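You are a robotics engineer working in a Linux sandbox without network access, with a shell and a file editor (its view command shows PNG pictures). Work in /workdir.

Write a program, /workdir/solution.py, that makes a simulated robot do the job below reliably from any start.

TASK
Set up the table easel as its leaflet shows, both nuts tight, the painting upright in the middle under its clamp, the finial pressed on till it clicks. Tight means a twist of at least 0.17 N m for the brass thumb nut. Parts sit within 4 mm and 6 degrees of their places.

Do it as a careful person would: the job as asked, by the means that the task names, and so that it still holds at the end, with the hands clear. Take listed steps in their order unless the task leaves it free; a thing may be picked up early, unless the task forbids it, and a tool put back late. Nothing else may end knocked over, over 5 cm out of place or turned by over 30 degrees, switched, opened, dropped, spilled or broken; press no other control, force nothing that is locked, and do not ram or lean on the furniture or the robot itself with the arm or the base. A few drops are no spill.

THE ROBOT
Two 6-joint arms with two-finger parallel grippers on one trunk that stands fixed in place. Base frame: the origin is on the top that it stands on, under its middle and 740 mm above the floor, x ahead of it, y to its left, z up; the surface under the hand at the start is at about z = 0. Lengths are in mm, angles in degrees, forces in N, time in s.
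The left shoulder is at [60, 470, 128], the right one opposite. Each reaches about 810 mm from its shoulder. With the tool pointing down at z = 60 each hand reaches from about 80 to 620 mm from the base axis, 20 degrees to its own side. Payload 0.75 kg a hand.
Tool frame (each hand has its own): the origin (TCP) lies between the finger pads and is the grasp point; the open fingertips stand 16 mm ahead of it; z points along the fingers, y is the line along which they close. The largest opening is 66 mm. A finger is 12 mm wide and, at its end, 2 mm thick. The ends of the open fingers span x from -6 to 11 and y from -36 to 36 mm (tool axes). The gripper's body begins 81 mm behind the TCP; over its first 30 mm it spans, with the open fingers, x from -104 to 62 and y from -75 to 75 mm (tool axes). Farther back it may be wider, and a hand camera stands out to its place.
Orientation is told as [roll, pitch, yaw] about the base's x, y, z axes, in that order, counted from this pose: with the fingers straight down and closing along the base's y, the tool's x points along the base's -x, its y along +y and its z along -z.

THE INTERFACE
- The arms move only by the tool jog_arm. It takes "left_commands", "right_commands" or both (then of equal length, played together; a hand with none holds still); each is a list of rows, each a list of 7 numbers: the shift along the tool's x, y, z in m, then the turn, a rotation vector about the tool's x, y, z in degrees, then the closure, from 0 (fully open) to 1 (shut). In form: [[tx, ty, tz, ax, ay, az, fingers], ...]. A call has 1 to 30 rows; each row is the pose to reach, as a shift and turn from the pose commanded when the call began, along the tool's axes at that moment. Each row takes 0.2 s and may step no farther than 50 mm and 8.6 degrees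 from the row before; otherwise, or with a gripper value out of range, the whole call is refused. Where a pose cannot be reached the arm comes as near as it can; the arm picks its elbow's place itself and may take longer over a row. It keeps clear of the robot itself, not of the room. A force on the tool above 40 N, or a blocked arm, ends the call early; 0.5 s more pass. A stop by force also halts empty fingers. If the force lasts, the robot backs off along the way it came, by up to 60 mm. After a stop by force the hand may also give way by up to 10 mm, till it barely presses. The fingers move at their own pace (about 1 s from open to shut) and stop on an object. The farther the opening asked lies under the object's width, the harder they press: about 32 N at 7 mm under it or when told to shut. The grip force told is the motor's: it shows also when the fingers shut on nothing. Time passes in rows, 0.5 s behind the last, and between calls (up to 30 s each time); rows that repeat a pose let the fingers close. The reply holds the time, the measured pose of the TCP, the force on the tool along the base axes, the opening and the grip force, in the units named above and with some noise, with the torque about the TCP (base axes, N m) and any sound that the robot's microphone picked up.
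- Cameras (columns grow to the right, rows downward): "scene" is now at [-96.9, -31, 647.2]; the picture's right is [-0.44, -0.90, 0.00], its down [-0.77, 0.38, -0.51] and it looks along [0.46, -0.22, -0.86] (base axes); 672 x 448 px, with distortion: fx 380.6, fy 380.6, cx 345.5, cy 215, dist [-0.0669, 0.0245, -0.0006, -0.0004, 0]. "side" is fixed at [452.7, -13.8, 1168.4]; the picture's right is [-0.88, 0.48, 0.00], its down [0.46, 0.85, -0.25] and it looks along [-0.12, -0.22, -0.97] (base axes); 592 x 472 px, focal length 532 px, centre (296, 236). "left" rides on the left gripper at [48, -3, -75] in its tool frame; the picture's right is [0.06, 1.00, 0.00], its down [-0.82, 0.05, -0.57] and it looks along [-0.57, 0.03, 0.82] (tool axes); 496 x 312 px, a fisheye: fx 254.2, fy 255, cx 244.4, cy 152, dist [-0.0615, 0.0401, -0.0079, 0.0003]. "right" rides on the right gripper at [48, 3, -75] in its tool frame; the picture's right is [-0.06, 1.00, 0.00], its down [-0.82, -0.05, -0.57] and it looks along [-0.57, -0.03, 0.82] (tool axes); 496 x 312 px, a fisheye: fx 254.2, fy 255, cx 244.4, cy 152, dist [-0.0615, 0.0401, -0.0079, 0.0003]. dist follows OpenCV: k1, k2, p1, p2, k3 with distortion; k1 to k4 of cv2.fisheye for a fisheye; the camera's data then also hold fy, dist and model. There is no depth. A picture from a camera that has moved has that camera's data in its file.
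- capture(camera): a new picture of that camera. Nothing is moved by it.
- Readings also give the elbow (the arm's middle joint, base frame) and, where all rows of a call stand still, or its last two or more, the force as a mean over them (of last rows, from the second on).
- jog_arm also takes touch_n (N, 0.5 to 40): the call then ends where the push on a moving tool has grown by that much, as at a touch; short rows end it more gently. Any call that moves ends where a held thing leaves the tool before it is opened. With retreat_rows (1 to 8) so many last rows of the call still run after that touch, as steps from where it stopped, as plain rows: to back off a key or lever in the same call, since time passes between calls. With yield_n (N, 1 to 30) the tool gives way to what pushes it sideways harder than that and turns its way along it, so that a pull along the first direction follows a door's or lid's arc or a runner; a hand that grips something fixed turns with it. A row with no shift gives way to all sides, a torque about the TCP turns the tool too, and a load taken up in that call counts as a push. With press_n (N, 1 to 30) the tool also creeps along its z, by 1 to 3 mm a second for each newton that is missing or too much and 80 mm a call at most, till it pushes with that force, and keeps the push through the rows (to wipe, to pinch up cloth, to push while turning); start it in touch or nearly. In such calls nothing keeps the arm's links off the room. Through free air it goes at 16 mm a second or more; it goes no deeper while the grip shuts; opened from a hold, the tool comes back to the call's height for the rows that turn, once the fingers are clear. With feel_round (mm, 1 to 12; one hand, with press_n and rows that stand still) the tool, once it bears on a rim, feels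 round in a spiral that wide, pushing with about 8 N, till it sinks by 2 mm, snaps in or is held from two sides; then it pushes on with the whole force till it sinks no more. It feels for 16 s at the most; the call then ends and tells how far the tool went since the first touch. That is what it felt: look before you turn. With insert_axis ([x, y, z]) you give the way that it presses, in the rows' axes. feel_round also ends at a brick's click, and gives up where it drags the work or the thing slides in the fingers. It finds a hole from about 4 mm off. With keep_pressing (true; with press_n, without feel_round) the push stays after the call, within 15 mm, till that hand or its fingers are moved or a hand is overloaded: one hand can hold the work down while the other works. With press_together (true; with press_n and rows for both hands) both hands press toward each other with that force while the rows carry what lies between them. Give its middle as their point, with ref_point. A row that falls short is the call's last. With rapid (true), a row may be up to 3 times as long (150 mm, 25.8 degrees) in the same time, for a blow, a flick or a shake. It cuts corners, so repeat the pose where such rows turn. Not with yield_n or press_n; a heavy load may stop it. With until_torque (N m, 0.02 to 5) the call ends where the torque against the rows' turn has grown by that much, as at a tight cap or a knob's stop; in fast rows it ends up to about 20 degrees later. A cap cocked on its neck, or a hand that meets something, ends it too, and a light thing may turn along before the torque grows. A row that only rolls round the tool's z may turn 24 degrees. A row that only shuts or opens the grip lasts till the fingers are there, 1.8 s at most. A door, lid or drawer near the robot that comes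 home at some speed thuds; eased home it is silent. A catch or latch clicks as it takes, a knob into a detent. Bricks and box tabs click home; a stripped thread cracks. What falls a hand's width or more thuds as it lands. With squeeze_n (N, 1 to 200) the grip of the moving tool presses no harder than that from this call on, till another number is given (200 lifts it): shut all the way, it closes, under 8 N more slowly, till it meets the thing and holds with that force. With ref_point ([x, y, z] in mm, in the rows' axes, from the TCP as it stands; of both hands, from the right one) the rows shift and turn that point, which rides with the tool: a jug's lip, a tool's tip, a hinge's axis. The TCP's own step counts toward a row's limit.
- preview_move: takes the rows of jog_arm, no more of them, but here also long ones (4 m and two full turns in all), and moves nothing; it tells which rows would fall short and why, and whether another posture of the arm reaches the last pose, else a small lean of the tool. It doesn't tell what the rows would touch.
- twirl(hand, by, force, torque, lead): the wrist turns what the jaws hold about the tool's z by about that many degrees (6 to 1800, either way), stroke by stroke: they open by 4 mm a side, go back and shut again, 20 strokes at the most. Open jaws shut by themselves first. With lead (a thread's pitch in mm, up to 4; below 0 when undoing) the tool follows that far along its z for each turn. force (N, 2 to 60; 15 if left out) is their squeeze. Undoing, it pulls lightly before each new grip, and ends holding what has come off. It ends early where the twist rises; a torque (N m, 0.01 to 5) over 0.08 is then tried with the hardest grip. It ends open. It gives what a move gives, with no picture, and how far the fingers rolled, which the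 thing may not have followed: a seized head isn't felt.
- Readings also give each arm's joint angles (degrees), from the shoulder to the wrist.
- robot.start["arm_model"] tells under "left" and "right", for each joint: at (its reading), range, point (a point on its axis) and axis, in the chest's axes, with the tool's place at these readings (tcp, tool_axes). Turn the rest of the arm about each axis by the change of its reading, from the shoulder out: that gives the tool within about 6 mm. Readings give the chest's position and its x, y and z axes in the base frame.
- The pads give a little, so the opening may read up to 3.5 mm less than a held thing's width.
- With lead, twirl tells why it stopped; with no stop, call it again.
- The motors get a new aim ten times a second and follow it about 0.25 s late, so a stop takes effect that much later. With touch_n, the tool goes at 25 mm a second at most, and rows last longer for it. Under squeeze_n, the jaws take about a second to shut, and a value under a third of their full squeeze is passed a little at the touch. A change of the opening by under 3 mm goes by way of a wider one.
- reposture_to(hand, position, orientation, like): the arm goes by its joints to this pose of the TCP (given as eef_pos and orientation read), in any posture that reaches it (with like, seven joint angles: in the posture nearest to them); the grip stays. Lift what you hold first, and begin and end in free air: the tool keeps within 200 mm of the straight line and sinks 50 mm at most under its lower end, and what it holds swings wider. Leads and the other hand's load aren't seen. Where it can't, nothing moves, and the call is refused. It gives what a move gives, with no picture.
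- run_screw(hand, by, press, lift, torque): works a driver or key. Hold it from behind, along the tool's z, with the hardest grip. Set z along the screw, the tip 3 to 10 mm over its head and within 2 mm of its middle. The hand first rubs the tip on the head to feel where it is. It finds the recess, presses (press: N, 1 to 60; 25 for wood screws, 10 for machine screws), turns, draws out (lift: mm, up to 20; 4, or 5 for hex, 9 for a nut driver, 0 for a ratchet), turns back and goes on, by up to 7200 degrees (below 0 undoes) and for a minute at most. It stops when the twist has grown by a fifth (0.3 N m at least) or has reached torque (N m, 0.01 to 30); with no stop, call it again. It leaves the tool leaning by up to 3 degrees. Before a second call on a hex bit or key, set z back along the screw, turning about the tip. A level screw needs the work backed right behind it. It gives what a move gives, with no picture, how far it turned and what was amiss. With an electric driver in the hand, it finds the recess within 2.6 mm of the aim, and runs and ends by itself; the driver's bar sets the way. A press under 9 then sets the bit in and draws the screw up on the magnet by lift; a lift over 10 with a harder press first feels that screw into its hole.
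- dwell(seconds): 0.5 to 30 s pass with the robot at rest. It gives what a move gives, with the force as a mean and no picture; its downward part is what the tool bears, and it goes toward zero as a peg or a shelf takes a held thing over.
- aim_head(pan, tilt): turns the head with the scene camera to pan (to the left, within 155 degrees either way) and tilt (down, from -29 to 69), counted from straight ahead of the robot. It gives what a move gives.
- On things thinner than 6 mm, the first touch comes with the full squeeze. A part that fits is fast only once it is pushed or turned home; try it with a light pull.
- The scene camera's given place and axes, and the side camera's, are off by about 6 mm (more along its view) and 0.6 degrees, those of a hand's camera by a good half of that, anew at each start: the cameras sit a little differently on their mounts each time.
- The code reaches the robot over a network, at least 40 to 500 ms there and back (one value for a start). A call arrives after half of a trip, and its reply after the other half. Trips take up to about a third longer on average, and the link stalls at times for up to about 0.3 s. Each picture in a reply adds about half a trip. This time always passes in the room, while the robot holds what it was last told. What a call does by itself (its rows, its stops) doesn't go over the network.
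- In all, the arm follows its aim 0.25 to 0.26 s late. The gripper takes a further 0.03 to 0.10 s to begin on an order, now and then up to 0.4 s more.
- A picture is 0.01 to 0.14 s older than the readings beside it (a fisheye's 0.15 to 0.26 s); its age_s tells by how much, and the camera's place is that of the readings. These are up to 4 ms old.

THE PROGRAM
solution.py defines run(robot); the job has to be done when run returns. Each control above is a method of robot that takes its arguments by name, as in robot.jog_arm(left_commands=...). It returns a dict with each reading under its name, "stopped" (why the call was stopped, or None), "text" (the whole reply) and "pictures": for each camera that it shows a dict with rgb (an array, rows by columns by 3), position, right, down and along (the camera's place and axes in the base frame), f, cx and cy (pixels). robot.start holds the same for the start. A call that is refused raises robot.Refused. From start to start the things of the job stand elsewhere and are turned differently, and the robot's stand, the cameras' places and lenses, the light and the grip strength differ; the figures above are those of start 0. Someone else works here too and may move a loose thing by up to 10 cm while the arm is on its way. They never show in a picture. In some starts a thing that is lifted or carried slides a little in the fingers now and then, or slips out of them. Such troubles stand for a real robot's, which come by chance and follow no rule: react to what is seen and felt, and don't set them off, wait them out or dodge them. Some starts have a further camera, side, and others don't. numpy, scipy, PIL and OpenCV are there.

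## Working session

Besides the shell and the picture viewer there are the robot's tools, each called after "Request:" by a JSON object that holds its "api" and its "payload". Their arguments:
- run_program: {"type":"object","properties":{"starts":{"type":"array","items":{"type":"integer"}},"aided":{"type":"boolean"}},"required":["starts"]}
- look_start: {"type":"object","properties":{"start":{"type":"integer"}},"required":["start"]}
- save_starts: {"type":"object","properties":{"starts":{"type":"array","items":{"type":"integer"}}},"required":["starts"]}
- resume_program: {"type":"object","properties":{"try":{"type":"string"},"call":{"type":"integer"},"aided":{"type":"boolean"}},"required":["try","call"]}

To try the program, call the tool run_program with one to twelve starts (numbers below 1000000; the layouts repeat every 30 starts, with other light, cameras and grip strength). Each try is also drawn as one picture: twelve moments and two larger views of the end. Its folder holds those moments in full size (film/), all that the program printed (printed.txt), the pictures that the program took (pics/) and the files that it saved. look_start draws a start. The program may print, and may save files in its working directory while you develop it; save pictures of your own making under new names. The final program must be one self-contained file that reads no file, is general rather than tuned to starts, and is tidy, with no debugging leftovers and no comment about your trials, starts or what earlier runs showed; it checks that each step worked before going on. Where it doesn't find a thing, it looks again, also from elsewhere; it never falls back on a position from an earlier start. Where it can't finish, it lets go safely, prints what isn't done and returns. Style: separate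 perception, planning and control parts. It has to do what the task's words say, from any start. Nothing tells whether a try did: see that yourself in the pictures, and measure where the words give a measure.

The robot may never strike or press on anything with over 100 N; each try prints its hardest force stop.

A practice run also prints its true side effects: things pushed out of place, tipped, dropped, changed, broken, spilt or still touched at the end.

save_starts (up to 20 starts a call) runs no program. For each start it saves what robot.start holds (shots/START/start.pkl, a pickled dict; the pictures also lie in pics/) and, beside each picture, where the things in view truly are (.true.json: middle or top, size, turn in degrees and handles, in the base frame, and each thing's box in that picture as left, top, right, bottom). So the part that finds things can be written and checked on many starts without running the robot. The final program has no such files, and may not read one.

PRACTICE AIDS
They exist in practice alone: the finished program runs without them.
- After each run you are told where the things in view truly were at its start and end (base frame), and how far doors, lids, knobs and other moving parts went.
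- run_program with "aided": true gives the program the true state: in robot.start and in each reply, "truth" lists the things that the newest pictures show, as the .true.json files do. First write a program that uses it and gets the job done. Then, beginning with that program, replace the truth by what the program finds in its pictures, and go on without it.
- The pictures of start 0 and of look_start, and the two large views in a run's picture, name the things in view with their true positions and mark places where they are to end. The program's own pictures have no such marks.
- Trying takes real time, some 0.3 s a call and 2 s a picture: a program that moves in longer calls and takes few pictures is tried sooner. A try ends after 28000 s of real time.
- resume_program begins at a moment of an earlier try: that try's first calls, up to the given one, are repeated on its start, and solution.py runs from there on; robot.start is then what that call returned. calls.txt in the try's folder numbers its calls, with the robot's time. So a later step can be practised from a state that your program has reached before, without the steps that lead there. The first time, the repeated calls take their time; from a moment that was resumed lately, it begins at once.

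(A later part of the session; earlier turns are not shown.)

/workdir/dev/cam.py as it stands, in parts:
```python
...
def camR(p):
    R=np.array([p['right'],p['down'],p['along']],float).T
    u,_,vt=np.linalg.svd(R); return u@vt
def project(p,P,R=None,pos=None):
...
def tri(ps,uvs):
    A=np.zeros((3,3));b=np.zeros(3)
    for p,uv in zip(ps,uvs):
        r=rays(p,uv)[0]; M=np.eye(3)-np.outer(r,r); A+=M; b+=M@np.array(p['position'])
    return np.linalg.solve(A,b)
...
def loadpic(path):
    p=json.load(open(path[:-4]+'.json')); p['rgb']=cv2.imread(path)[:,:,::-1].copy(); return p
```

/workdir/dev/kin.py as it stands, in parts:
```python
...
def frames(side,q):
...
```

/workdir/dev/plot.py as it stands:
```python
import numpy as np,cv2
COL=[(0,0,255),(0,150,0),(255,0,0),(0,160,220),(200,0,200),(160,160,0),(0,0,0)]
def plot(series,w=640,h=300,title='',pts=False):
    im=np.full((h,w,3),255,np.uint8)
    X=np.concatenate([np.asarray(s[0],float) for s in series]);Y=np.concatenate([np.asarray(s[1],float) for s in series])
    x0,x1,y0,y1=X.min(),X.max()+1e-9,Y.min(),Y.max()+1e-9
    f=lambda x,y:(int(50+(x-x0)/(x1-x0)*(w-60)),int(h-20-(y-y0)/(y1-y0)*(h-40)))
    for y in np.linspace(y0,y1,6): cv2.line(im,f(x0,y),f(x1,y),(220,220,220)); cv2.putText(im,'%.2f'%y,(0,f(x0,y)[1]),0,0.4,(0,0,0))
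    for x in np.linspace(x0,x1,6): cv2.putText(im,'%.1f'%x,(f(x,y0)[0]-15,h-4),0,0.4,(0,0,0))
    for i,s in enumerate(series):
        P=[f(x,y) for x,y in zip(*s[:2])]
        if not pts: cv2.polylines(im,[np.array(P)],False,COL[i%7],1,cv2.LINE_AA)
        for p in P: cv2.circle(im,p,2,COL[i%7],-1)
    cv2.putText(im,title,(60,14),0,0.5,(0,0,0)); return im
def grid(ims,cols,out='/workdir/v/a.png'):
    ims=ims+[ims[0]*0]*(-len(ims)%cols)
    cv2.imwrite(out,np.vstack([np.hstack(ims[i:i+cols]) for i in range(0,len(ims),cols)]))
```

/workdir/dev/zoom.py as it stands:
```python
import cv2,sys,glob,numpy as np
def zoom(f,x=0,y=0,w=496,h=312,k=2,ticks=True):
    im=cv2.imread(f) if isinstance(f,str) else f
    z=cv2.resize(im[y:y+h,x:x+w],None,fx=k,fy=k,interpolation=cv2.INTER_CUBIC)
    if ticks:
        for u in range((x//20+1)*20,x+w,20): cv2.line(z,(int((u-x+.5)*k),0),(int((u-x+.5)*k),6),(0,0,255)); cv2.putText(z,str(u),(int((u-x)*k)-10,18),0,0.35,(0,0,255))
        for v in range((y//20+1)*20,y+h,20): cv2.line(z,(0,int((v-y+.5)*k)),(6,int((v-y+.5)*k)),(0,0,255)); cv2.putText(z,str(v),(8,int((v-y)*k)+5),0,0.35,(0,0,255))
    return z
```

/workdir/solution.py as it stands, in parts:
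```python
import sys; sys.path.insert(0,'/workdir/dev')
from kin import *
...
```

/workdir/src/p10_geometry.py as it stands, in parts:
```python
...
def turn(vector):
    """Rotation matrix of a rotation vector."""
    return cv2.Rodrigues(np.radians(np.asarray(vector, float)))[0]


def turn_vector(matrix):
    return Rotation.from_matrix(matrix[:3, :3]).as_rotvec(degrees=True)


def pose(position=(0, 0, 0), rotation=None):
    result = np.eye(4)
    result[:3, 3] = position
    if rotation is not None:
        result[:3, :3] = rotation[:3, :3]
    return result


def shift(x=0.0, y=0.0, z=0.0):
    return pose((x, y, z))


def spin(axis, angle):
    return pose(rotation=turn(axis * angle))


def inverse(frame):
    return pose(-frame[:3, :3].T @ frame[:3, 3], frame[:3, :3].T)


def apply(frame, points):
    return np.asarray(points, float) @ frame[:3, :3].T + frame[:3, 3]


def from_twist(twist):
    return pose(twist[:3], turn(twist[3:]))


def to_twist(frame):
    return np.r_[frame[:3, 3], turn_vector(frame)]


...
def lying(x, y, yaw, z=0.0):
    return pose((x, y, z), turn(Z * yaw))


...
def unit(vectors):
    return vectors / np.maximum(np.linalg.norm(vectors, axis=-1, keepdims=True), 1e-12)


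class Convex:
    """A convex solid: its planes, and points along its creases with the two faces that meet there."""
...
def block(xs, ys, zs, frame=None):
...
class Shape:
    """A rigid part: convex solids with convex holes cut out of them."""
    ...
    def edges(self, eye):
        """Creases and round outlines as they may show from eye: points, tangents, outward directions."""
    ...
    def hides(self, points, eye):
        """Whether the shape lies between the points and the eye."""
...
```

View /workdir/v/a.png

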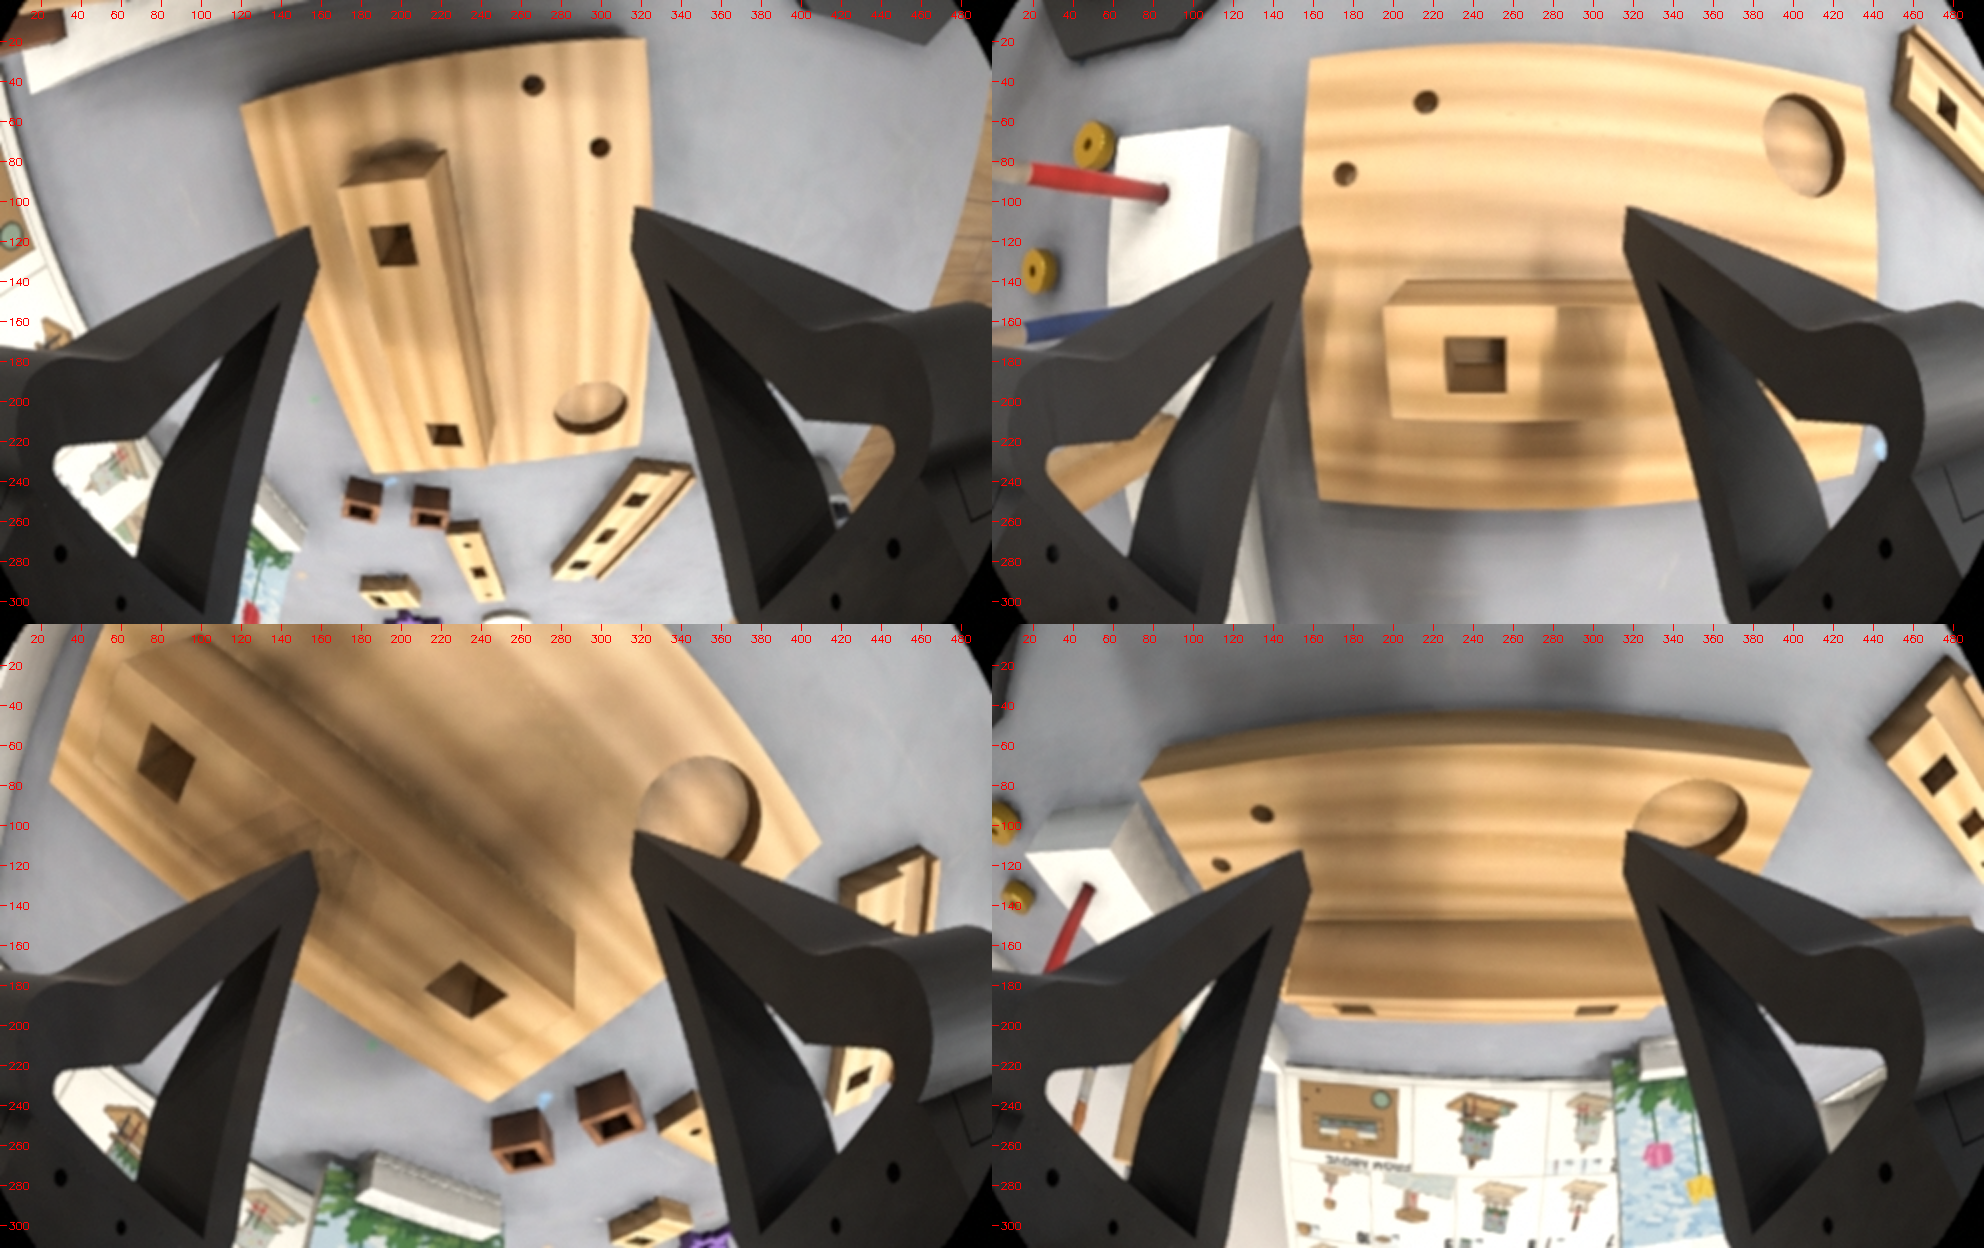

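```bash
cd /workdir; cat > /tmp/ba.py <<'E'
import sys; sys.path.insert(0,'dev')
from cam import *; from mot import *
from scipy.optimize import least_squares
obs={20:dict(BR=(120.5,52),FR=(322,18.5),FL=(319.5,222),BL=(186,235.5),SR=(196.5,122),SL=(222,217),tRB=(169.5,93),tRF=(212,88.5),bRF=(222.5,74),H2=(266,42.5),H1=(299.5,73),D=(294.5,203.5)),
23:dict(FR=(159,29),FL=(436,44),BR=(163.5,249),BL=(431,237),SR=(242,182),H2=(176.5,87),H1=(217,51),D=(405,72),tRF=(195.5,153.5),tRB=(200,209),bRF=(208,140)),
30:dict(BR=(25,77),BL=(245,239),FL=(410.5,110),SR=(83.5,69),SL=(233,183),tLF=(287,192),bLF=(287,153)),
37:dict(FR=(74,78),FL=(410,73),fr=(85,62),fl=(397,55),H1=(135,95),H2=(114.5,120.5),SR=(181.5,193),SL=(302.5,193))}
P={n:loadpic(f'runs/005_start2/pics/{n:03d}_right.png') for n in obs}
names='D2 h sx sy sz bw tFy tFz tBy tBz bFy h1x h1y h2x h2y dx dy'.split(); x0=[82.5,20,48,15,52,70,0,55,30,50,-5,70,-55,92,-30,-80,-50]
def pts(v):
    g=dict(zip(names,v)); D2,h=g['D2'],g['h']
    return dict(BR=(112,D2,h),BL=(-112,D2,h),FR=(112,-D2,h),FL=(-112,-D2,h),fr=(112,-D2,0),fl=(-112,-D2,0),SR=(g['sx'],g['sy'],g['sz']),SL=(-g['sx'],g['sy'],g['sz']),tRB=(g['bw'],g['tBy'],g['tBz']),tRF=(g['bw'],g['tFy'],g['tFz']),tLF=(-g['bw'],g['tFy'],g['tFz']),bRF=(g['bw'],g['bFy'],h),bLF=(-g['bw'],g['bFy'],h),H1=(g['h1x'],g['h1y'],h),H2=(g['h2x'],g['h2y'],h),D=(g['dx'],g['dy'],h))
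def res(v):
    Q=pts(v[:len(names)]); r=[]
    for i,(n,o) in enumerate(obs.items()):
        d=v[len(names)+6*i:][:6]; p=P[n]
        W=np.array([Q[k] for k in o])@Rz(-84).T+[261,-224,0]
        r+=list((project(p,W,vr(d[3:])@camR(p),np.array(p['position'])+d[:3])+0.25-np.array(list(o.values()))).ravel())
    return np.array(r)
s=least_squares(res,np.r_[x0,np.zeros(24)]); print(dict(zip(names,s.x.round(1).tolist()))); print(s.x[len(names):].reshape(-1,6).round(1)); print(np.sqrt(np.mean(s.fun**2)))
E
python3 /tmp/ba.py
```

```text
{'D2': 82.2, 'h': 19.6, 'sx': 49.6, 'sy': 22.2, 'sz': 50.1, 'bw': 74.0, 'tFy': 6.0, 'tFz': 52.2, 'tBy': 38.6, 'tBz': 46.6, 'bFy': 0.5, 'h1x': 68.1, 'h1y': -60.4, 'h2x': 95.8, 'h2y': -36.3, 'dx': -72.6, 'dy': -51.9}
[[-1.9  1.   1.6 -1.6 -0.4  1.9]
 [-1.4  5.2 -1.1 -1.1  0.1  2.1]
 [-1.7  1.8 -0.6 -1.2 -0.1  2.2]
 [ 0.4  2.2 -1.3 -0.7 -0.7  1.9]]
0.32909852117575494
```

```bash
cd /workdir; python3 - <<'E'
import sys; sys.path.insert(0,'dev')
from zoom import *; from plot import grid
def G(f): 
    im=cv2.imread(f); return (255*(im/255.)**0.55).astype(np.uint8)
grid([zoom(G(f'runs/006_start23/pics/{n:03d}_right.png')) for n in (6,9,11,14)],2)
E
```

```text
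(no output)
```

View /workdir/v/a.png

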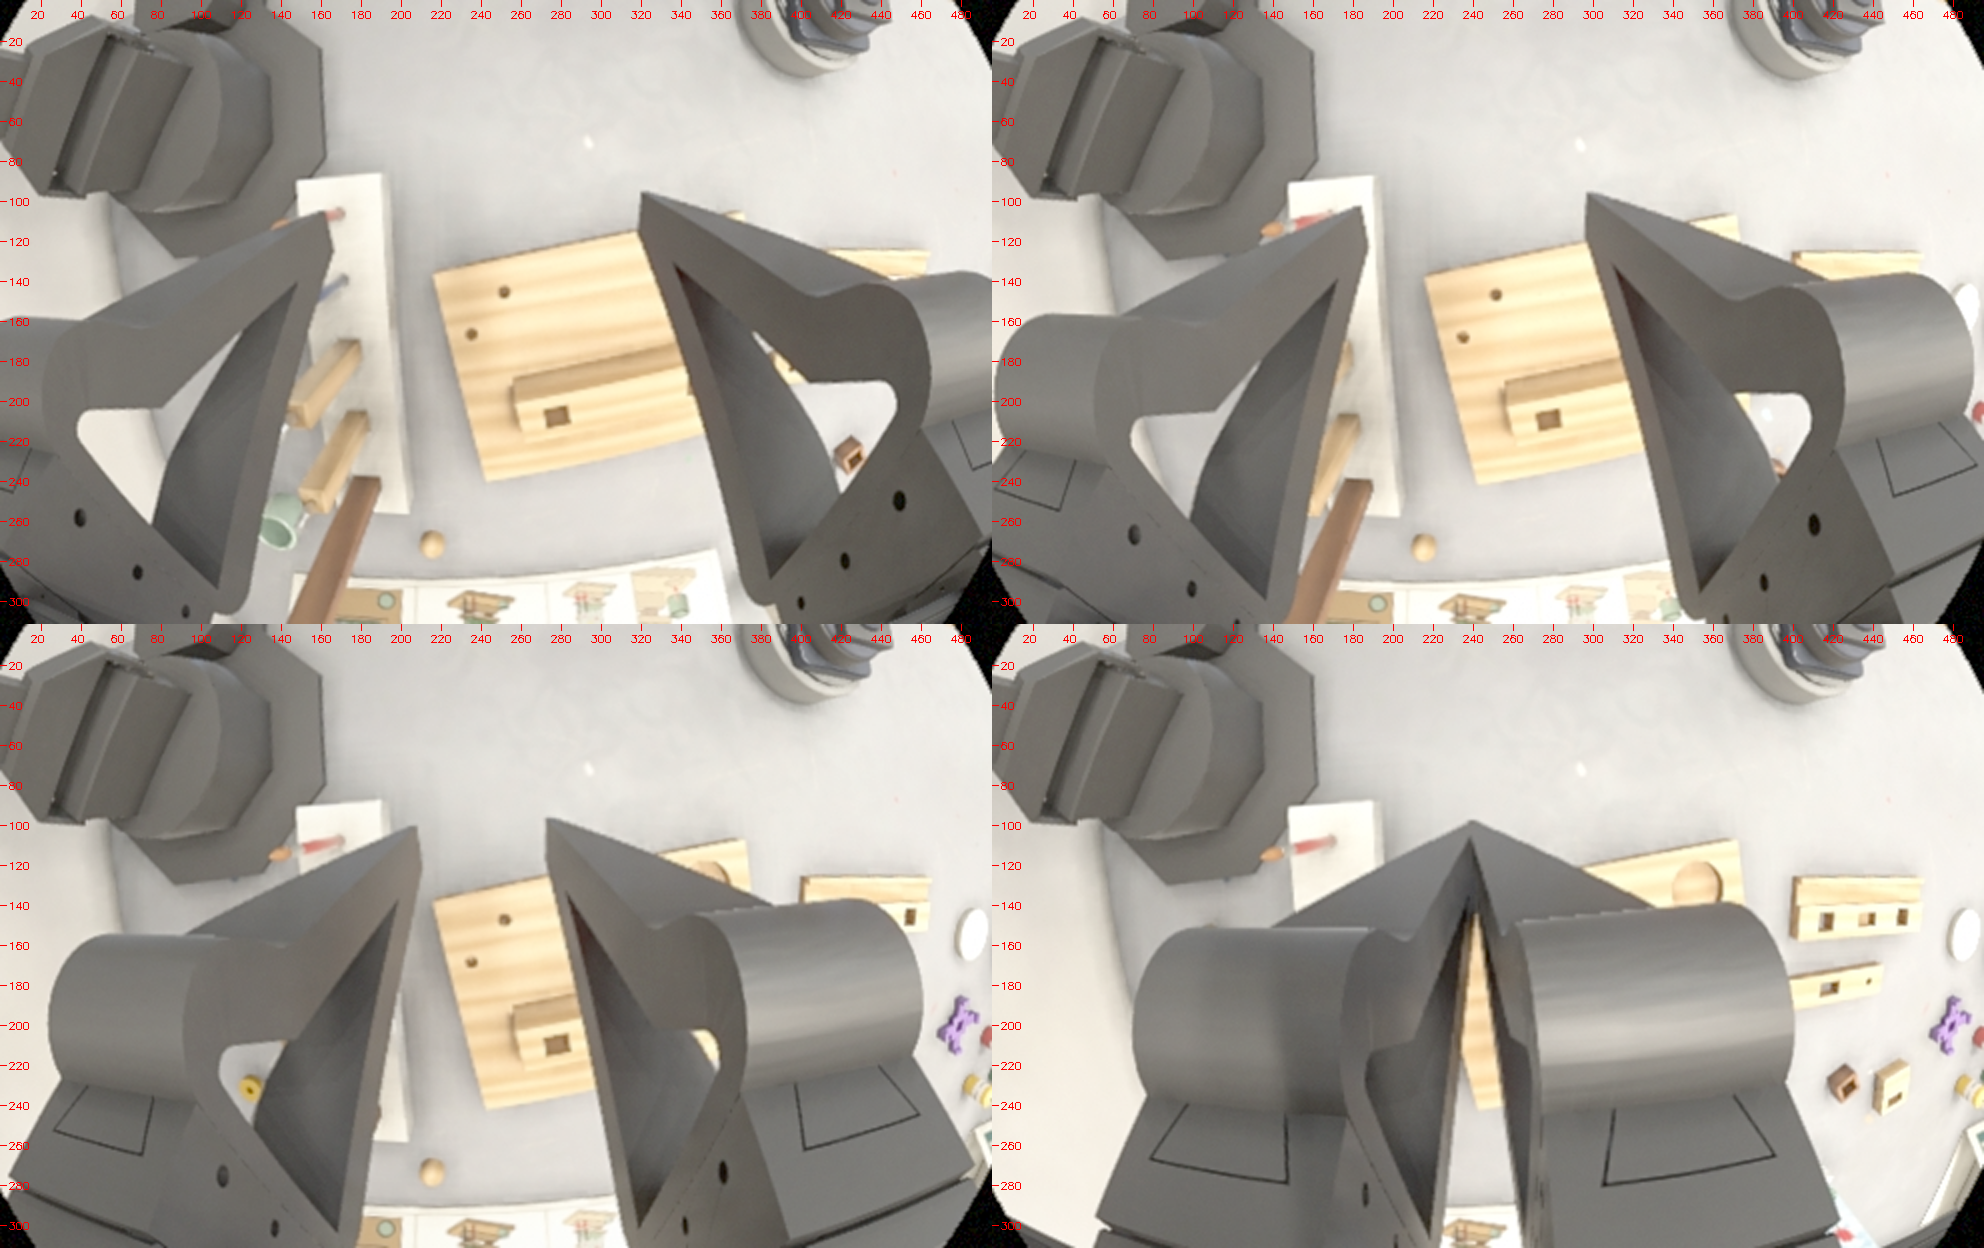

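```bash
cd /workdir; cat > /tmp/f.py <<'E'
import sys; sys.path.insert(0,'dev')
from cam import *; from mot import *
p=loadpic('runs/006_start23/pics/006_right.png')
q=dict(p); q['right']=[-0.06,0.998,0];q['down']=[-0.817,-0.049,-0.575];q['along']=[-0.574,-0.034,0.818]
def T(name,sgn,obs):
    ps=[dict(q,position=[48,3-sgn*o/2,-75]) for o in obs]
    P=tri(ps,list(obs.values())); print(name,(P*[1,sgn,1]).round(1),np.round([project(a,P)[0]-b for a,b in zip(ps,obs.values())],1).ravel())
T('tipnear',1,{66:(321,95.5),46:(298.5,95.5),26:(274,96.5),0:(240.5,98)})
T('tipnear',-1,{66:(162,105),46:(184.5,103),26:(207.5,101),0:(240,98)})
T('tipfar',1,{66:(319,115.5),46:(297,117),26:(273,118)})
T('tipfar',-1,{66:(166,125),46:(187.5,123),26:(210.5,121)})
T('apex',1,{66:(338,131),46:(312,132.5),26:(284,134.5)})
T('apex',-1,{66:(148,140),46:(172.5,139),26:(199,138)})
T('wfar',1,{66:(385,289),46:(355,295),26:(319.5,301)})
T('wfar',-1,{66:(109,293.5),46:(137,300),26:(169,304)})
T('s1',1,{66:(449.5,250),46:(411,262),26:(361.5,273)})
T('s1',-1,{66:(40,258.5),46:(71,267.5),26:(111.5,276.5),0:(186.5,285)})
T('s2',1,{66:(422.5,280.5),46:(386,291),26:(342.5,300)})
T('wbend',1,{66:(396,191),46:(363,196),26:(327,202)})
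T('wbend',-1,{66:(82,203),46:(111,206),26:(145,208)})
T('bend',1,{66:(408,147),46:(372,149),26:(326,152),0:(256,155)})
T('bend',-1,{26:(145,161),0:(209,158.5)})
T('bumpouter',1,{46:(490,180),26:(461,186),0:(401,195)})
T('bumpinner',1,{66:(465,192),46:(425,195),26:(373,200),0:(271,205)})
T('neckouter',1,{26:(456,215),0:(397,229)})
T('neckinner',1,{66:(461,215),46:(421,227),26:(369,240),0:(271,245)})
T('farbase',1,{66:(372,295),46:(344,300)})
E
python3 /tmp/f.py
```

```text
tipnear [ 8.6 -0.7 18.6] [ 0.5 -0.1 -0.5  0.2 -0.5 -0.1  0.4 -0.1]
tipnear [ 8.1  1.2 19.2] [-0.   0.  -0.2 -0.3  0.4 -0.3 -0.2  0.5]
tipfar [-1.1 -0.9 18.8] [ 0.2  0.6 -0.4 -0.3  0.1 -0.4]
tipfar [-1.2  1.2 18.7] [-0.1 -0.3  0.1 -0.  -0.   0.3]
apex [ 2.5  1.  -0.3] [ 0.1  0.7 -0.1  0.1  0.  -0.8]
apex [2.1 2.9 0.8] [ 0.   0.7  0.  -0.  -0.  -0.7]
wfar [-17.5   6.1 -52.1] [ 0.3 -0.8 -0.7  0.4  0.4  0.5]
wfar [-17.7   8.7 -51.8] [-0.1  0.7  0.1 -0.5 -0.  -0.2]
s1 [ 12.    6.5 -58.8] [-0.1 -0.4 -0.1 -0.2  0.1  0.8]
s1 [ 12.8   8.1 -59.1] [-1.   0.3  0.3 -0.   1.9 -0.2 -1.2 -0.1]
s2 [  0.1   6.4 -58.9] [-0.1 -0.6  0.  -0.1  0.1  0.8]
wbend [  4.9   6.9 -35.1] [-0.2  1.2  0.6  0.4 -0.5 -1.7]
wbend [  7.4   9.8 -37.4] [ 0.   1.1 -0.2 -0.2  0.1 -1. ]
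bend [ 20.8   3.6 -37.3] [ 1.   0.1 -1.   0.2 -0.8 -0.4  0.7  0.1]
bend [ 20.8   5.1 -37.8] [ 0.   0.2 -0.  -0.2]
bumpouter [ 24.8  23.4 -54.4] [ 0.7 -0.6 -1.3 -0.2  0.6  1. ]
bumpinner [ 24.7   5.  -54.6] [ 0.7 -5.9  0.4 -1.2 -3.2  2.4  1.7  6.7]
neckouter [ 20.9  23.  -57.1] [-0.  -0.1  0.   0.1]
neckinner [ 20.4   4.9 -57.2] [ 0.9  0.3  0.3 -0.9 -2.8 -2.6  1.5  3.4]
farbase [-28.4   6.6 -49.3] [-0.  -0.5  0.   0.5]
```

```bash
cd /workdir; cat > src/p30_vision.py <<'E'
# ----------------------------------------------------------------------------
# Perception: lenses, and the fit of a shape's edges to a picture
# ----------------------------------------------------------------------------
class View:
    """One picture with its lens. Points are given in the camera's own axes."""

    ZOOM = 2

    def __init__(self, picture):
        self.rgb = np.asarray(picture["rgb"], np.float32)
        self.size = np.array(self.rgb.shape[1::-1])
        self.focal = np.array([picture["f"], picture.get("fy", picture["f"])], float)
        self.centre = np.array([picture["cx"], picture["cy"]], float)
        self.fisheye = picture.get("model") == "fisheye"
        self.dist = np.array(picture.get("dist", np.zeros(5)), float)
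        u, _, vt = np.linalg.svd(np.array([picture["right"], picture["down"], picture["along"]], float).T)
        self.pose = pose(picture["position"], u @ vt)
        red, green, blue = np.moveaxis(np.log(cv2.GaussianBlur(self.rgb, (0, 0), 0.6) + 45), 2, 0)
        channels = np.dstack([(red + green + blue) / 3, 1.3 * (red - blue), 1.3 * (green - (red + blue) / 2)])
        large = cv2.resize(channels, None, fx=self.ZOOM, fy=self.ZOOM, interpolation=cv2.INTER_CUBIC)
        self.slopes = [cv2.Sobel(large, cv2.CV_32F, i, 1 - i, scale=self.ZOOM / 8) for i in (1, 0)]

    def _fisheye_gain(self, angle):
        return np.polyval(np.r_[self.dist[3::-1], 1], angle ** 2)

    def _distort(self, x, y):
        k1, k2, p1, p2, k3 = self.dist
        r2 = np.minimum(x * x + y * y, 4.0)
        gain = 1 + r2 * (k1 + r2 * (k2 + r2 * k3))
        return x * gain + 2 * p1 * x * y + p2 * (r2 + 2 * x * x), y * gain + p1 * (r2 + 2 * y * y) + 2 * p2 * x * y

    def project(self, points):
        x, y, z = np.moveaxis(points, -1, 0)
        if self.fisheye:
            off_axis = np.maximum(np.hypot(x, y), 1e-9)
            angle = np.minimum(np.arctan2(off_axis, z), 1.4)
            scale = angle * self._fisheye_gain(angle) / off_axis
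            x, y = x * scale, y * scale
        else:
            x, y = self._distort(x / np.maximum(z, 1e-3), y / np.maximum(z, 1e-3))
        return np.stack([x, y], axis=-1) * self.focal + self.centre

    def rays(self, pixels):
        seen_x, seen_y = np.moveaxis((np.asarray(pixels, float) - self.centre) / self.focal, -1, 0)
        if self.fisheye:
            seen = angle = np.maximum(np.hypot(seen_x, seen_y), 1e-9)
            for _ in range(8):
                angle = seen / self._fisheye_gain(angle)
            return np.stack([seen_x * np.sin(angle) / seen, seen_y * np.sin(angle) / seen, np.cos(angle)], axis=-1)
        x, y = seen_x, seen_y
        for _ in range(10):
            bent_x, bent_y = self._distort(x, y)
            x, y = x + seen_x - bent_x, y + seen_y - bent_y
        return unit(np.stack([x, y, np.ones_like(x)], axis=-1))

    def shows(self, pixels, margin=3):
        inside = np.all((pixels > margin) & (pixels < self.size - 1 - margin), axis=-1)
        if self.fisheye:
            inside &= np.linalg.norm((pixels - self.centre) / self.focal, axis=-1) < 0.97
        return inside

    def colours(self, pixels):
        return sample(self.rgb, pixels)

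    def edge_strength(self, pixels, normals):
        """How sharply the colour changes across the normals, and only across them, at rows of pixels."""
        along_x, along_y = (sample(slope, (pixels + 0.5) * self.ZOOM - 0.5) for slope in self.slopes)
        nx, ny = normals[..., :1], normals[..., 1:]
        across = np.linalg.norm(along_x * nx + along_y * ny, axis=-1)
        along = np.linalg.norm(along_y * nx - along_x * ny, axis=-1)
        return np.maximum(across - 0.7 * along, 0)


def sample(image, pixels):
    """The image's values at an array of (column, row) places."""
    flat = np.asarray(pixels, np.float32).reshape(-1, 2)
    width = 4096
    grid = np.resize(flat, (len(flat) // width + 1, width, 2))
    values = cv2.remap(image, grid, None, cv2.INTER_LINEAR, borderMode=cv2.BORDER_REPLICATE)
    return values.reshape((-1,) + image.shape[2:])[:len(flat)].reshape(np.shape(pixels)[:-1] + image.shape[2:])


def visible_edges(view, shape, frame, blockers=()):
    """Edge points and tangents (in the shape's axes) that the view shows with the shape at frame."""
    eye = inverse(frame)[:3, 3]
    points, tangents, outward = shape.edges(eye)
    keep = view.shows(view.project(apply(frame, points)))
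    keep &= np.linalg.norm(np.cross(tangents, unit(eye - points)), axis=1) > 0.2
    points, tangents, lifted = points[keep], tangents[keep], (points + 0.15 * outward)[keep]
    hidden = shape.hides(lifted, eye)
    for other, other_frame in blockers:
        relative = inverse(other_frame) @ frame
        hidden |= other.hides(apply(relative, lifted), apply(relative, eye))
    return points[~hidden], tangents[~hidden]


def edge_pixels(view, frames, points, tangents):
    """Where edge points lie in the picture, and the normals there; for one frame or a stack of them."""
    rotation, position = np.swapaxes(frames[..., :3, :3], -1, -2), frames[..., None, :3, 3]
    pixels = view.project(points @ rotation + position)
    along = unit(view.project((points + 0.2 * tangents) @ rotation + position) - pixels)
    return pixels, np.stack([-along[..., 1], along[..., 0]], axis=-1)


FAINT_EDGE, CLEAR_EDGE = 0.018, 0.07


def find_edges(view, pixels, normals, reach):
    """For each pixel, the offset along its normal to the likeliest edge, and that edge's clearness (0 to 1)."""
    steps = np.arange(-reach - 0.5, reach + 0.75, 0.5)
    strength = view.edge_strength(pixels[:, None] + steps[:, None] * normals[:, None], normals[:, None])
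    before, at, after = strength[:, :-2], strength[:, 1:-1], strength[:, 2:]
    merit = ((at >= before) & (at > after)) * np.sqrt(at) * np.exp(-0.5 * (steps[1:-1] / (0.7 * reach)) ** 2)
    rows, best = np.arange(len(pixels)), merit.argmax(axis=1)
    before, at, after = before[rows, best], at[rows, best], after[rows, best]
    offsets = steps[1:-1][best] + 0.25 * (after - before) / np.maximum(2 * at - before - after, 1e-6)
    clearness = np.clip((at - FAINT_EDGE) / (CLEAR_EDGE - FAINT_EDGE), 0, 1) * (merit[rows, best] > 0)
    return np.where(clearness > 0, offsets, 0), clearness


def edge_rates(view, frame, points, normals):
    """How the edge pixels move along their normals with a twist of the shape in its own axes."""
    step = 0.01
    pixels = view.project(apply(frame, points))
    nudged = [view.project(apply(frame @ from_twist(step * twist), points)) for twist in np.eye(6)]
    return np.stack([((other - pixels) * normals).sum(axis=1) / step for other in nudged], axis=1)


def spreads(*sigmas):
    return np.diag(np.square(np.array(sigmas, float)))


def carried(covariance, frame):
    """A twist's covariance, told anew for a frame that rides along and lies at frame."""
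    back = frame[:3, :3].T
    lever = np.cross(np.eye(3), frame[:3, 3]).T * np.pi / 180
    adjoint = np.block([[back, back @ lever], [np.zeros((3, 3)), back]])
    return adjoint @ covariance @ adjoint.T


Fit = collections.namedtuple("Fit", "frame covariance share count")


def fit_shape(view, shape, guess, covariance, blockers=(), start=None, reaches=(5, 3.5, 2.5, 2, 1.5)):
    """Lays the shape's edges on the picture's. The guess and its covariance weigh in as prior knowledge.

    The fit tells the frame, its covariance, and the share and count of edge points that were matched.
    """
    prior = np.linalg.inv(covariance)
    frame = guess if start is None else start
    information, matched = prior, np.zeros(1)
    for reach in reaches:
        points, tangents = visible_edges(view, shape, frame, blockers)
        if len(points) < 8:
            return Fit(guess, covariance, 0.0, 0)
        pixels, normals = edge_pixels(view, frame, points, tangents)
        offsets, clearness = find_edges(view, pixels, normals, reach)
        rates = edge_rates(view, frame, points, normals)
        away = to_twist(inverse(guess) @ frame)
        twist = np.zeros(6)
        for softness in np.array([0.7, 0.45, 0.3, 0.3]) * reach:
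            weights = clearness / (1 + ((offsets - rates @ twist) / softness) ** 2) ** 2
            information = prior + rates.T @ (rates * weights[:, None])
            twist = np.linalg.solve(information, rates.T @ (weights * offsets) - prior @ away)
        frame = frame @ from_twist(twist)
        matched = (clearness > 0.1) & (np.abs(offsets - rates @ twist) < 0.8)
    return Fit(frame, np.linalg.inv(information), matched.mean(), int(matched.sum()))


def edge_scores(view, shape, frames, blockers=(), typical=None, most=160):
    """How well the shape's edges lie on the picture's at each of many frames (0 to 1)."""
    points, tangents = visible_edges(view, shape, frames[0] if typical is None else typical, blockers)
    if len(points) < 8:
        return np.zeros(len(frames))
    every = max(1, len(points) // most)
    pixels, normals = edge_pixels(view, np.asarray(frames), points[::every], tangents[::every])
    strength = view.edge_strength(pixels, normals) * view.shows(pixels)
    return (strength / (strength + CLEAR_EDGE)).mean(axis=1)
E
cat > src/p00_head.py <<'E'
import collections
import itertools

import cv2
import numpy as np
from scipy.spatial.transform import Rotation
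E
cat > dev/lib.py <<'E'
import glob as _g, sys, os, pickle, json
sys.path.insert(0,'/workdir/dev')
for _f in sorted(_g.glob('/workdir/src/p*.py')): exec(compile(open(_f).read(),_f,'exec'))
import cam as C
from plot import plot, grid
np.set_printoptions(suppress=True,linewidth=200,precision=3)
def V(run,n,side='right'):
    d=_g.glob(f'/workdir/runs/{run}*')[0]
    return View(C.loadpic(f'{d}/pics/{n:03d}_{side}.png'))
def overlay(view,items,k=2,box=None,blockers=(),flip=False,gamma=1.0,label=None):
    im=cv2.resize((255*(view.rgb[:,:,::-1]/255)**gamma).astype(np.uint8),None,fx=k,fy=k,interpolation=cv2.INTER_CUBIC)
    cols=[(255,0,0),(0,0,255),(0,160,0),(255,0,255),(0,255,255),(255,255,0)]
    for i,(sh,fr) in enumerate(items):
        P,T=visible_edges(view,sh,fr,list(blockers)+[it for j,it in enumerate(items) if j!=i])
        if len(P)==0: continue
        for u in (view.project(apply(fr,P))+0.5)*k-0.5: cv2.circle(im,(int(u[0]*16),int(u[1]*16)),14,cols[i%6],-1,cv2.LINE_AA,4)
    if box is not None:
        x,y,w,h=[int(v) for v in box]; x=int(np.clip(x,0,view.size[0]-w)); y=int(np.clip(y,0,view.size[1]-h)); im=im[y*k:(y+h)*k,x*k:(x+w)*k]
    im=np.ascontiguousarray(im[::-1,::-1] if flip else im)
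    if label: cv2.putText(im,label,(4,16),0,0.55,(0,0,255),2)
    return im
def around(view,fr,p,w,h):
    u=view.project(apply(fr,p)); return (u[0]-w/2,u[1]-h/2,w,h)
def refine(make,par,obs,iters=4,reach=2.0,fixed=(),psig=3.0,verbose=True):
    """Joint fit of shape parameters and per-picture poses. obs: list of dict(view,frame,blockers,guess,cov)."""
    names=[k for k in par if k not in fixed]; par=dict(par); p0=dict(par)
    for it in range(iters):
        sh=make(**par); alts=[make(**dict(par,**{k:par[k]+0.02})) for k in names]
        n=len(names); H=np.eye(n)/psig**2; g=np.array([p0[k]-par[k] for k in names])/psig**2
        for o in obs:
            f=fit_shape(o['view'],sh,o['guess'],o['cov'],o.get('blockers',()),o['frame'],reaches=(reach,reach,1.5)); o['frame']=fr=f.frame; o['fit']=f; v=o['view']
            P,T=visible_edges(v,sh,fr,o.get('blockers',()))
            if len(P)<8: continue
            px,nm=edge_pixels(v,fr,P,T); off,cl=find_edges(v,px,nm,reach); J=edge_rates(v,fr,P,nm)
            from scipy.spatial import cKDTree
            eye=inverse(fr)[:3,3]; K=[]
            for a in alts:
                Q,TQ,_=a.edges(eye); d,i=cKDTree(np.c_[Q,2*abs(TQ)]).query(np.c_[P,2*abs(T)]); D=Q[i]-P; D-=T*(D*T).sum(1)[:,None]; D[np.linalg.norm(D,axis=1)>0.15]=0
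                K.append(((v.project(apply(fr,P+D))-px)*nm).sum(1)/0.02)
            K=np.array(K).T; w=cl/(1+(off/(0.4*reach))**2)**2
            A=J.T@(J*w[:,None])+np.linalg.inv(o['cov']); B=K.T@(J*w[:,None])
            H+=K.T@(K*w[:,None])-B@np.linalg.solve(A,B.T); g+=K.T@(w*off)
        d=np.linalg.solve(H,g)
        for k,x in zip(names,d): par[k]+=x
    sd=np.sqrt(np.diag(np.linalg.inv(H)))
    if verbose: print('  '.join('%s=%.2f(%.2f)'%(k,par[k],s) for k,s in zip(names,sd)))
    return par
E
cat > src/p20_parts.py <<'E'
def finger_shape(sign):
    slope = spin(X, 5.5 * sign)
    mirror = np.diag([1.0, sign, 1.0])
    def hull(points):
        eq = ConvexHull(np.array(points, float) @ mirror).equations
        pts = np.array(points, float) @ mirror
        return Convex(eq[:, :3], -eq[:, 3], [pts, pts * 0, pts * 0, pts * 0], None)
    blade = hull([(9, -.5, 19), (-2, -.5, 19), (9, 2, 19), (-2, 2, 19), (22, 4, -38), (22, 17, -25), (22, 24, -38), (-23, 5.5, -52), (-23, 24, -52)])
    base = hull([(21, 3.5, -37), (27, 4.5, -45), (27, 5, -56), (21, 25, -37), (27, 25, -45), (27, 25, -56), (-23, 5.5, -52), (-23, 25, -52), (22, 6, -82), (-22, 6, -82), (22, 40, -82), (-22, 40, -82)])
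    return Shape([blade, base])
from scipy.spatial import ConvexHull
FINGERS = [finger_shape(1), finger_shape(-1)]
NOMINAL_MOUNT = {"right": pose((48, 3, -75), Rotation.from_matrix(np.array([[-0.06, 0.998, 0], [-0.817, -0.049, -0.575], [-0.574, -0.034, 0.818]]).T).as_matrix()),
 "left": pose((48, -3, -75), Rotation.from_matrix(np.array([[0.06, 0.998, 0], [-0.817, 0.049, -0.575], [-0.574, 0.034, 0.818]]).T).as_matrix())}
def finger_blockers(mount, opening):
    return [(f, inverse(mount) @ shift(y=s * opening / 2)) for f, s in zip(FINGERS, (1, -1))]
E
cat > /tmp/b.py <<'E'
import sys; sys.path.insert(0,'dev')
from lib import *
import time
def base(D=164.6,h=19.8,sx=50,sy=22.2,sz=50.1,tilt=10,bw=148,bf=16.6,bb=16.6,s=17.5,sd=26,h1x=68.1,h1y=-60.4,h2x=95.8,h2y=-36.3,hd=9.5,dx=-72.6,dy=-51.9,dd=43,dz=6):
    F=shift(0,sy,sz)@spin(X,-tilt)
    return Shape([bar(224,D,(0,h)),block((-bw/2,bw/2),(-bf,bb),(-38,0),F)],[bar(s,s,(-sd,0),x,0,F) for x in(-sx,sx)]+[rod(hd,(4,h),h1x,h1y),rod(hd,(4,h),h2x,h2y),rod(dd,(h-dz,h),dx,dy)])
import inspect
par={k:v.default for k,v in inspect.signature(base).parameters.items()}
sh=base(); obs=[]
W=lying(261,-224,-84)
for n in (5,13,15,18,20,23,25,27,30,32,34,37):
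    v=V('005',n); c=v.pose.copy(); c[:3,:3]=turn([-1.2,-.2,2])@c[:3,:3]; c[:3,3]+=[-1,2,-1]
    g=inverse(c)@W; cov=carried(spreads(4,4,4,2,2,2),g); bl=finger_blockers(NOMINAL_MOUNT['right'],66)
    t=time.time(); f=fit_shape(v,sh,g,cov,bl,reaches=(9,7,5,4,3,2,1.5)); obs.append(dict(view=v,frame=f.frame,guess=g,cov=cov,blockers=bl,n=n))
print(time.time()-t)
par=refine(base,par,obs,iters=6,reach=2.5)
sh=base(**par)
for o in obs:
    c=W@inverse(o['frame']); v=o['view']
    print(o['n'],round(o['fit'].share,2),(c[:3,3]-v.pose[:3,3]).round(1),turn_vector(c[:3,:3]@v.pose[:3,:3].T).round(2),np.sqrt(np.diag(o['fit'].covariance)).round(2))
grid([overlay(o['view'],[(sh,o['frame'])],blockers=o['blockers']) for o in obs[4:10] if o['n'] in (20,25,30,32)],2)
E
python3 /tmp/b.py
```

```text
0.05045628547668457
D=164.85(0.14)  h=18.70(0.23)  sx=49.75(0.07)  sy=22.41(0.13)  sz=48.55(0.26)  tilt=9.07(0.19)  bw=149.00(0.15)  bf=16.88(0.08)  bb=16.83(0.09)  s=15.97(0.07)  sd=23.56(0.52)  h1x=67.67(0.11)  h1y=-60.34(0.12)  h2x=95.60(0.12)  h2y=-36.31(0.14)  hd=7.77(0.10)  dx=-74.61(0.08)  dy=-52.22(0.09)  dd=41.16(0.09)  dz=8.71(0.25)
5 0.73 [-0.2  7.6 -3. ] [-1.09  0.62  1.35] [0.37 0.23 0.69 0.27 0.22 0.1 ]
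13 0.83 [-0.6  2.4 -3.1] [-0.83 -0.66  1.75] [0.12 0.18 0.26 0.17 0.21 0.12]
15 0.81 [-0.6  4.2 -3. ] [-0.79  0.    1.85] [0.12 0.1  0.24 0.16 0.19 0.07]
18 0.86 [-1.3  2.2 -1.9] [-1.12 -0.11  1.71] [0.1  0.13 0.21 0.18 0.16 0.08]
20 0.82 [-0.4  0.5 -0.9] [-1.45  0.07  1.8 ] [0.13 0.1  0.21 0.14 0.1  0.06]
23 0.9 [-1.   4.7 -2.2] [-0.83  0.24  1.96] [0.07 0.07 0.15 0.12 0.1  0.06]
25 0.88 [-2.2  4.2 -2.7] [-0.71  0.05  1.98] [0.08 0.07 0.15 0.11 0.1  0.06]
27 0.88 [-2.2  3.5 -3. ] [-0.81 -0.2   1.99] [0.07 0.08 0.13 0.12 0.09 0.06]
30 0.81 [-2.4  2.1 -2.5] [-1.13 -0.3   1.94] [0.1  0.1  0.12 0.1  0.09 0.07]
32 0.87 [-1.1  3.1 -2.1] [-0.5   0.37  2.16] [0.1  0.12 0.28 0.41 0.16 0.07]
34 0.86 [ 0.5  4.  -2.3] [-0.78  0.54  2.14] [0.09 0.13 0.38 0.4  0.13 0.06]
37 0.83 [ 0.4  4.1 -3.6] [-1.06 -0.94  1.67] [0.13 0.16 0.11 0.11 0.14 0.13]
```

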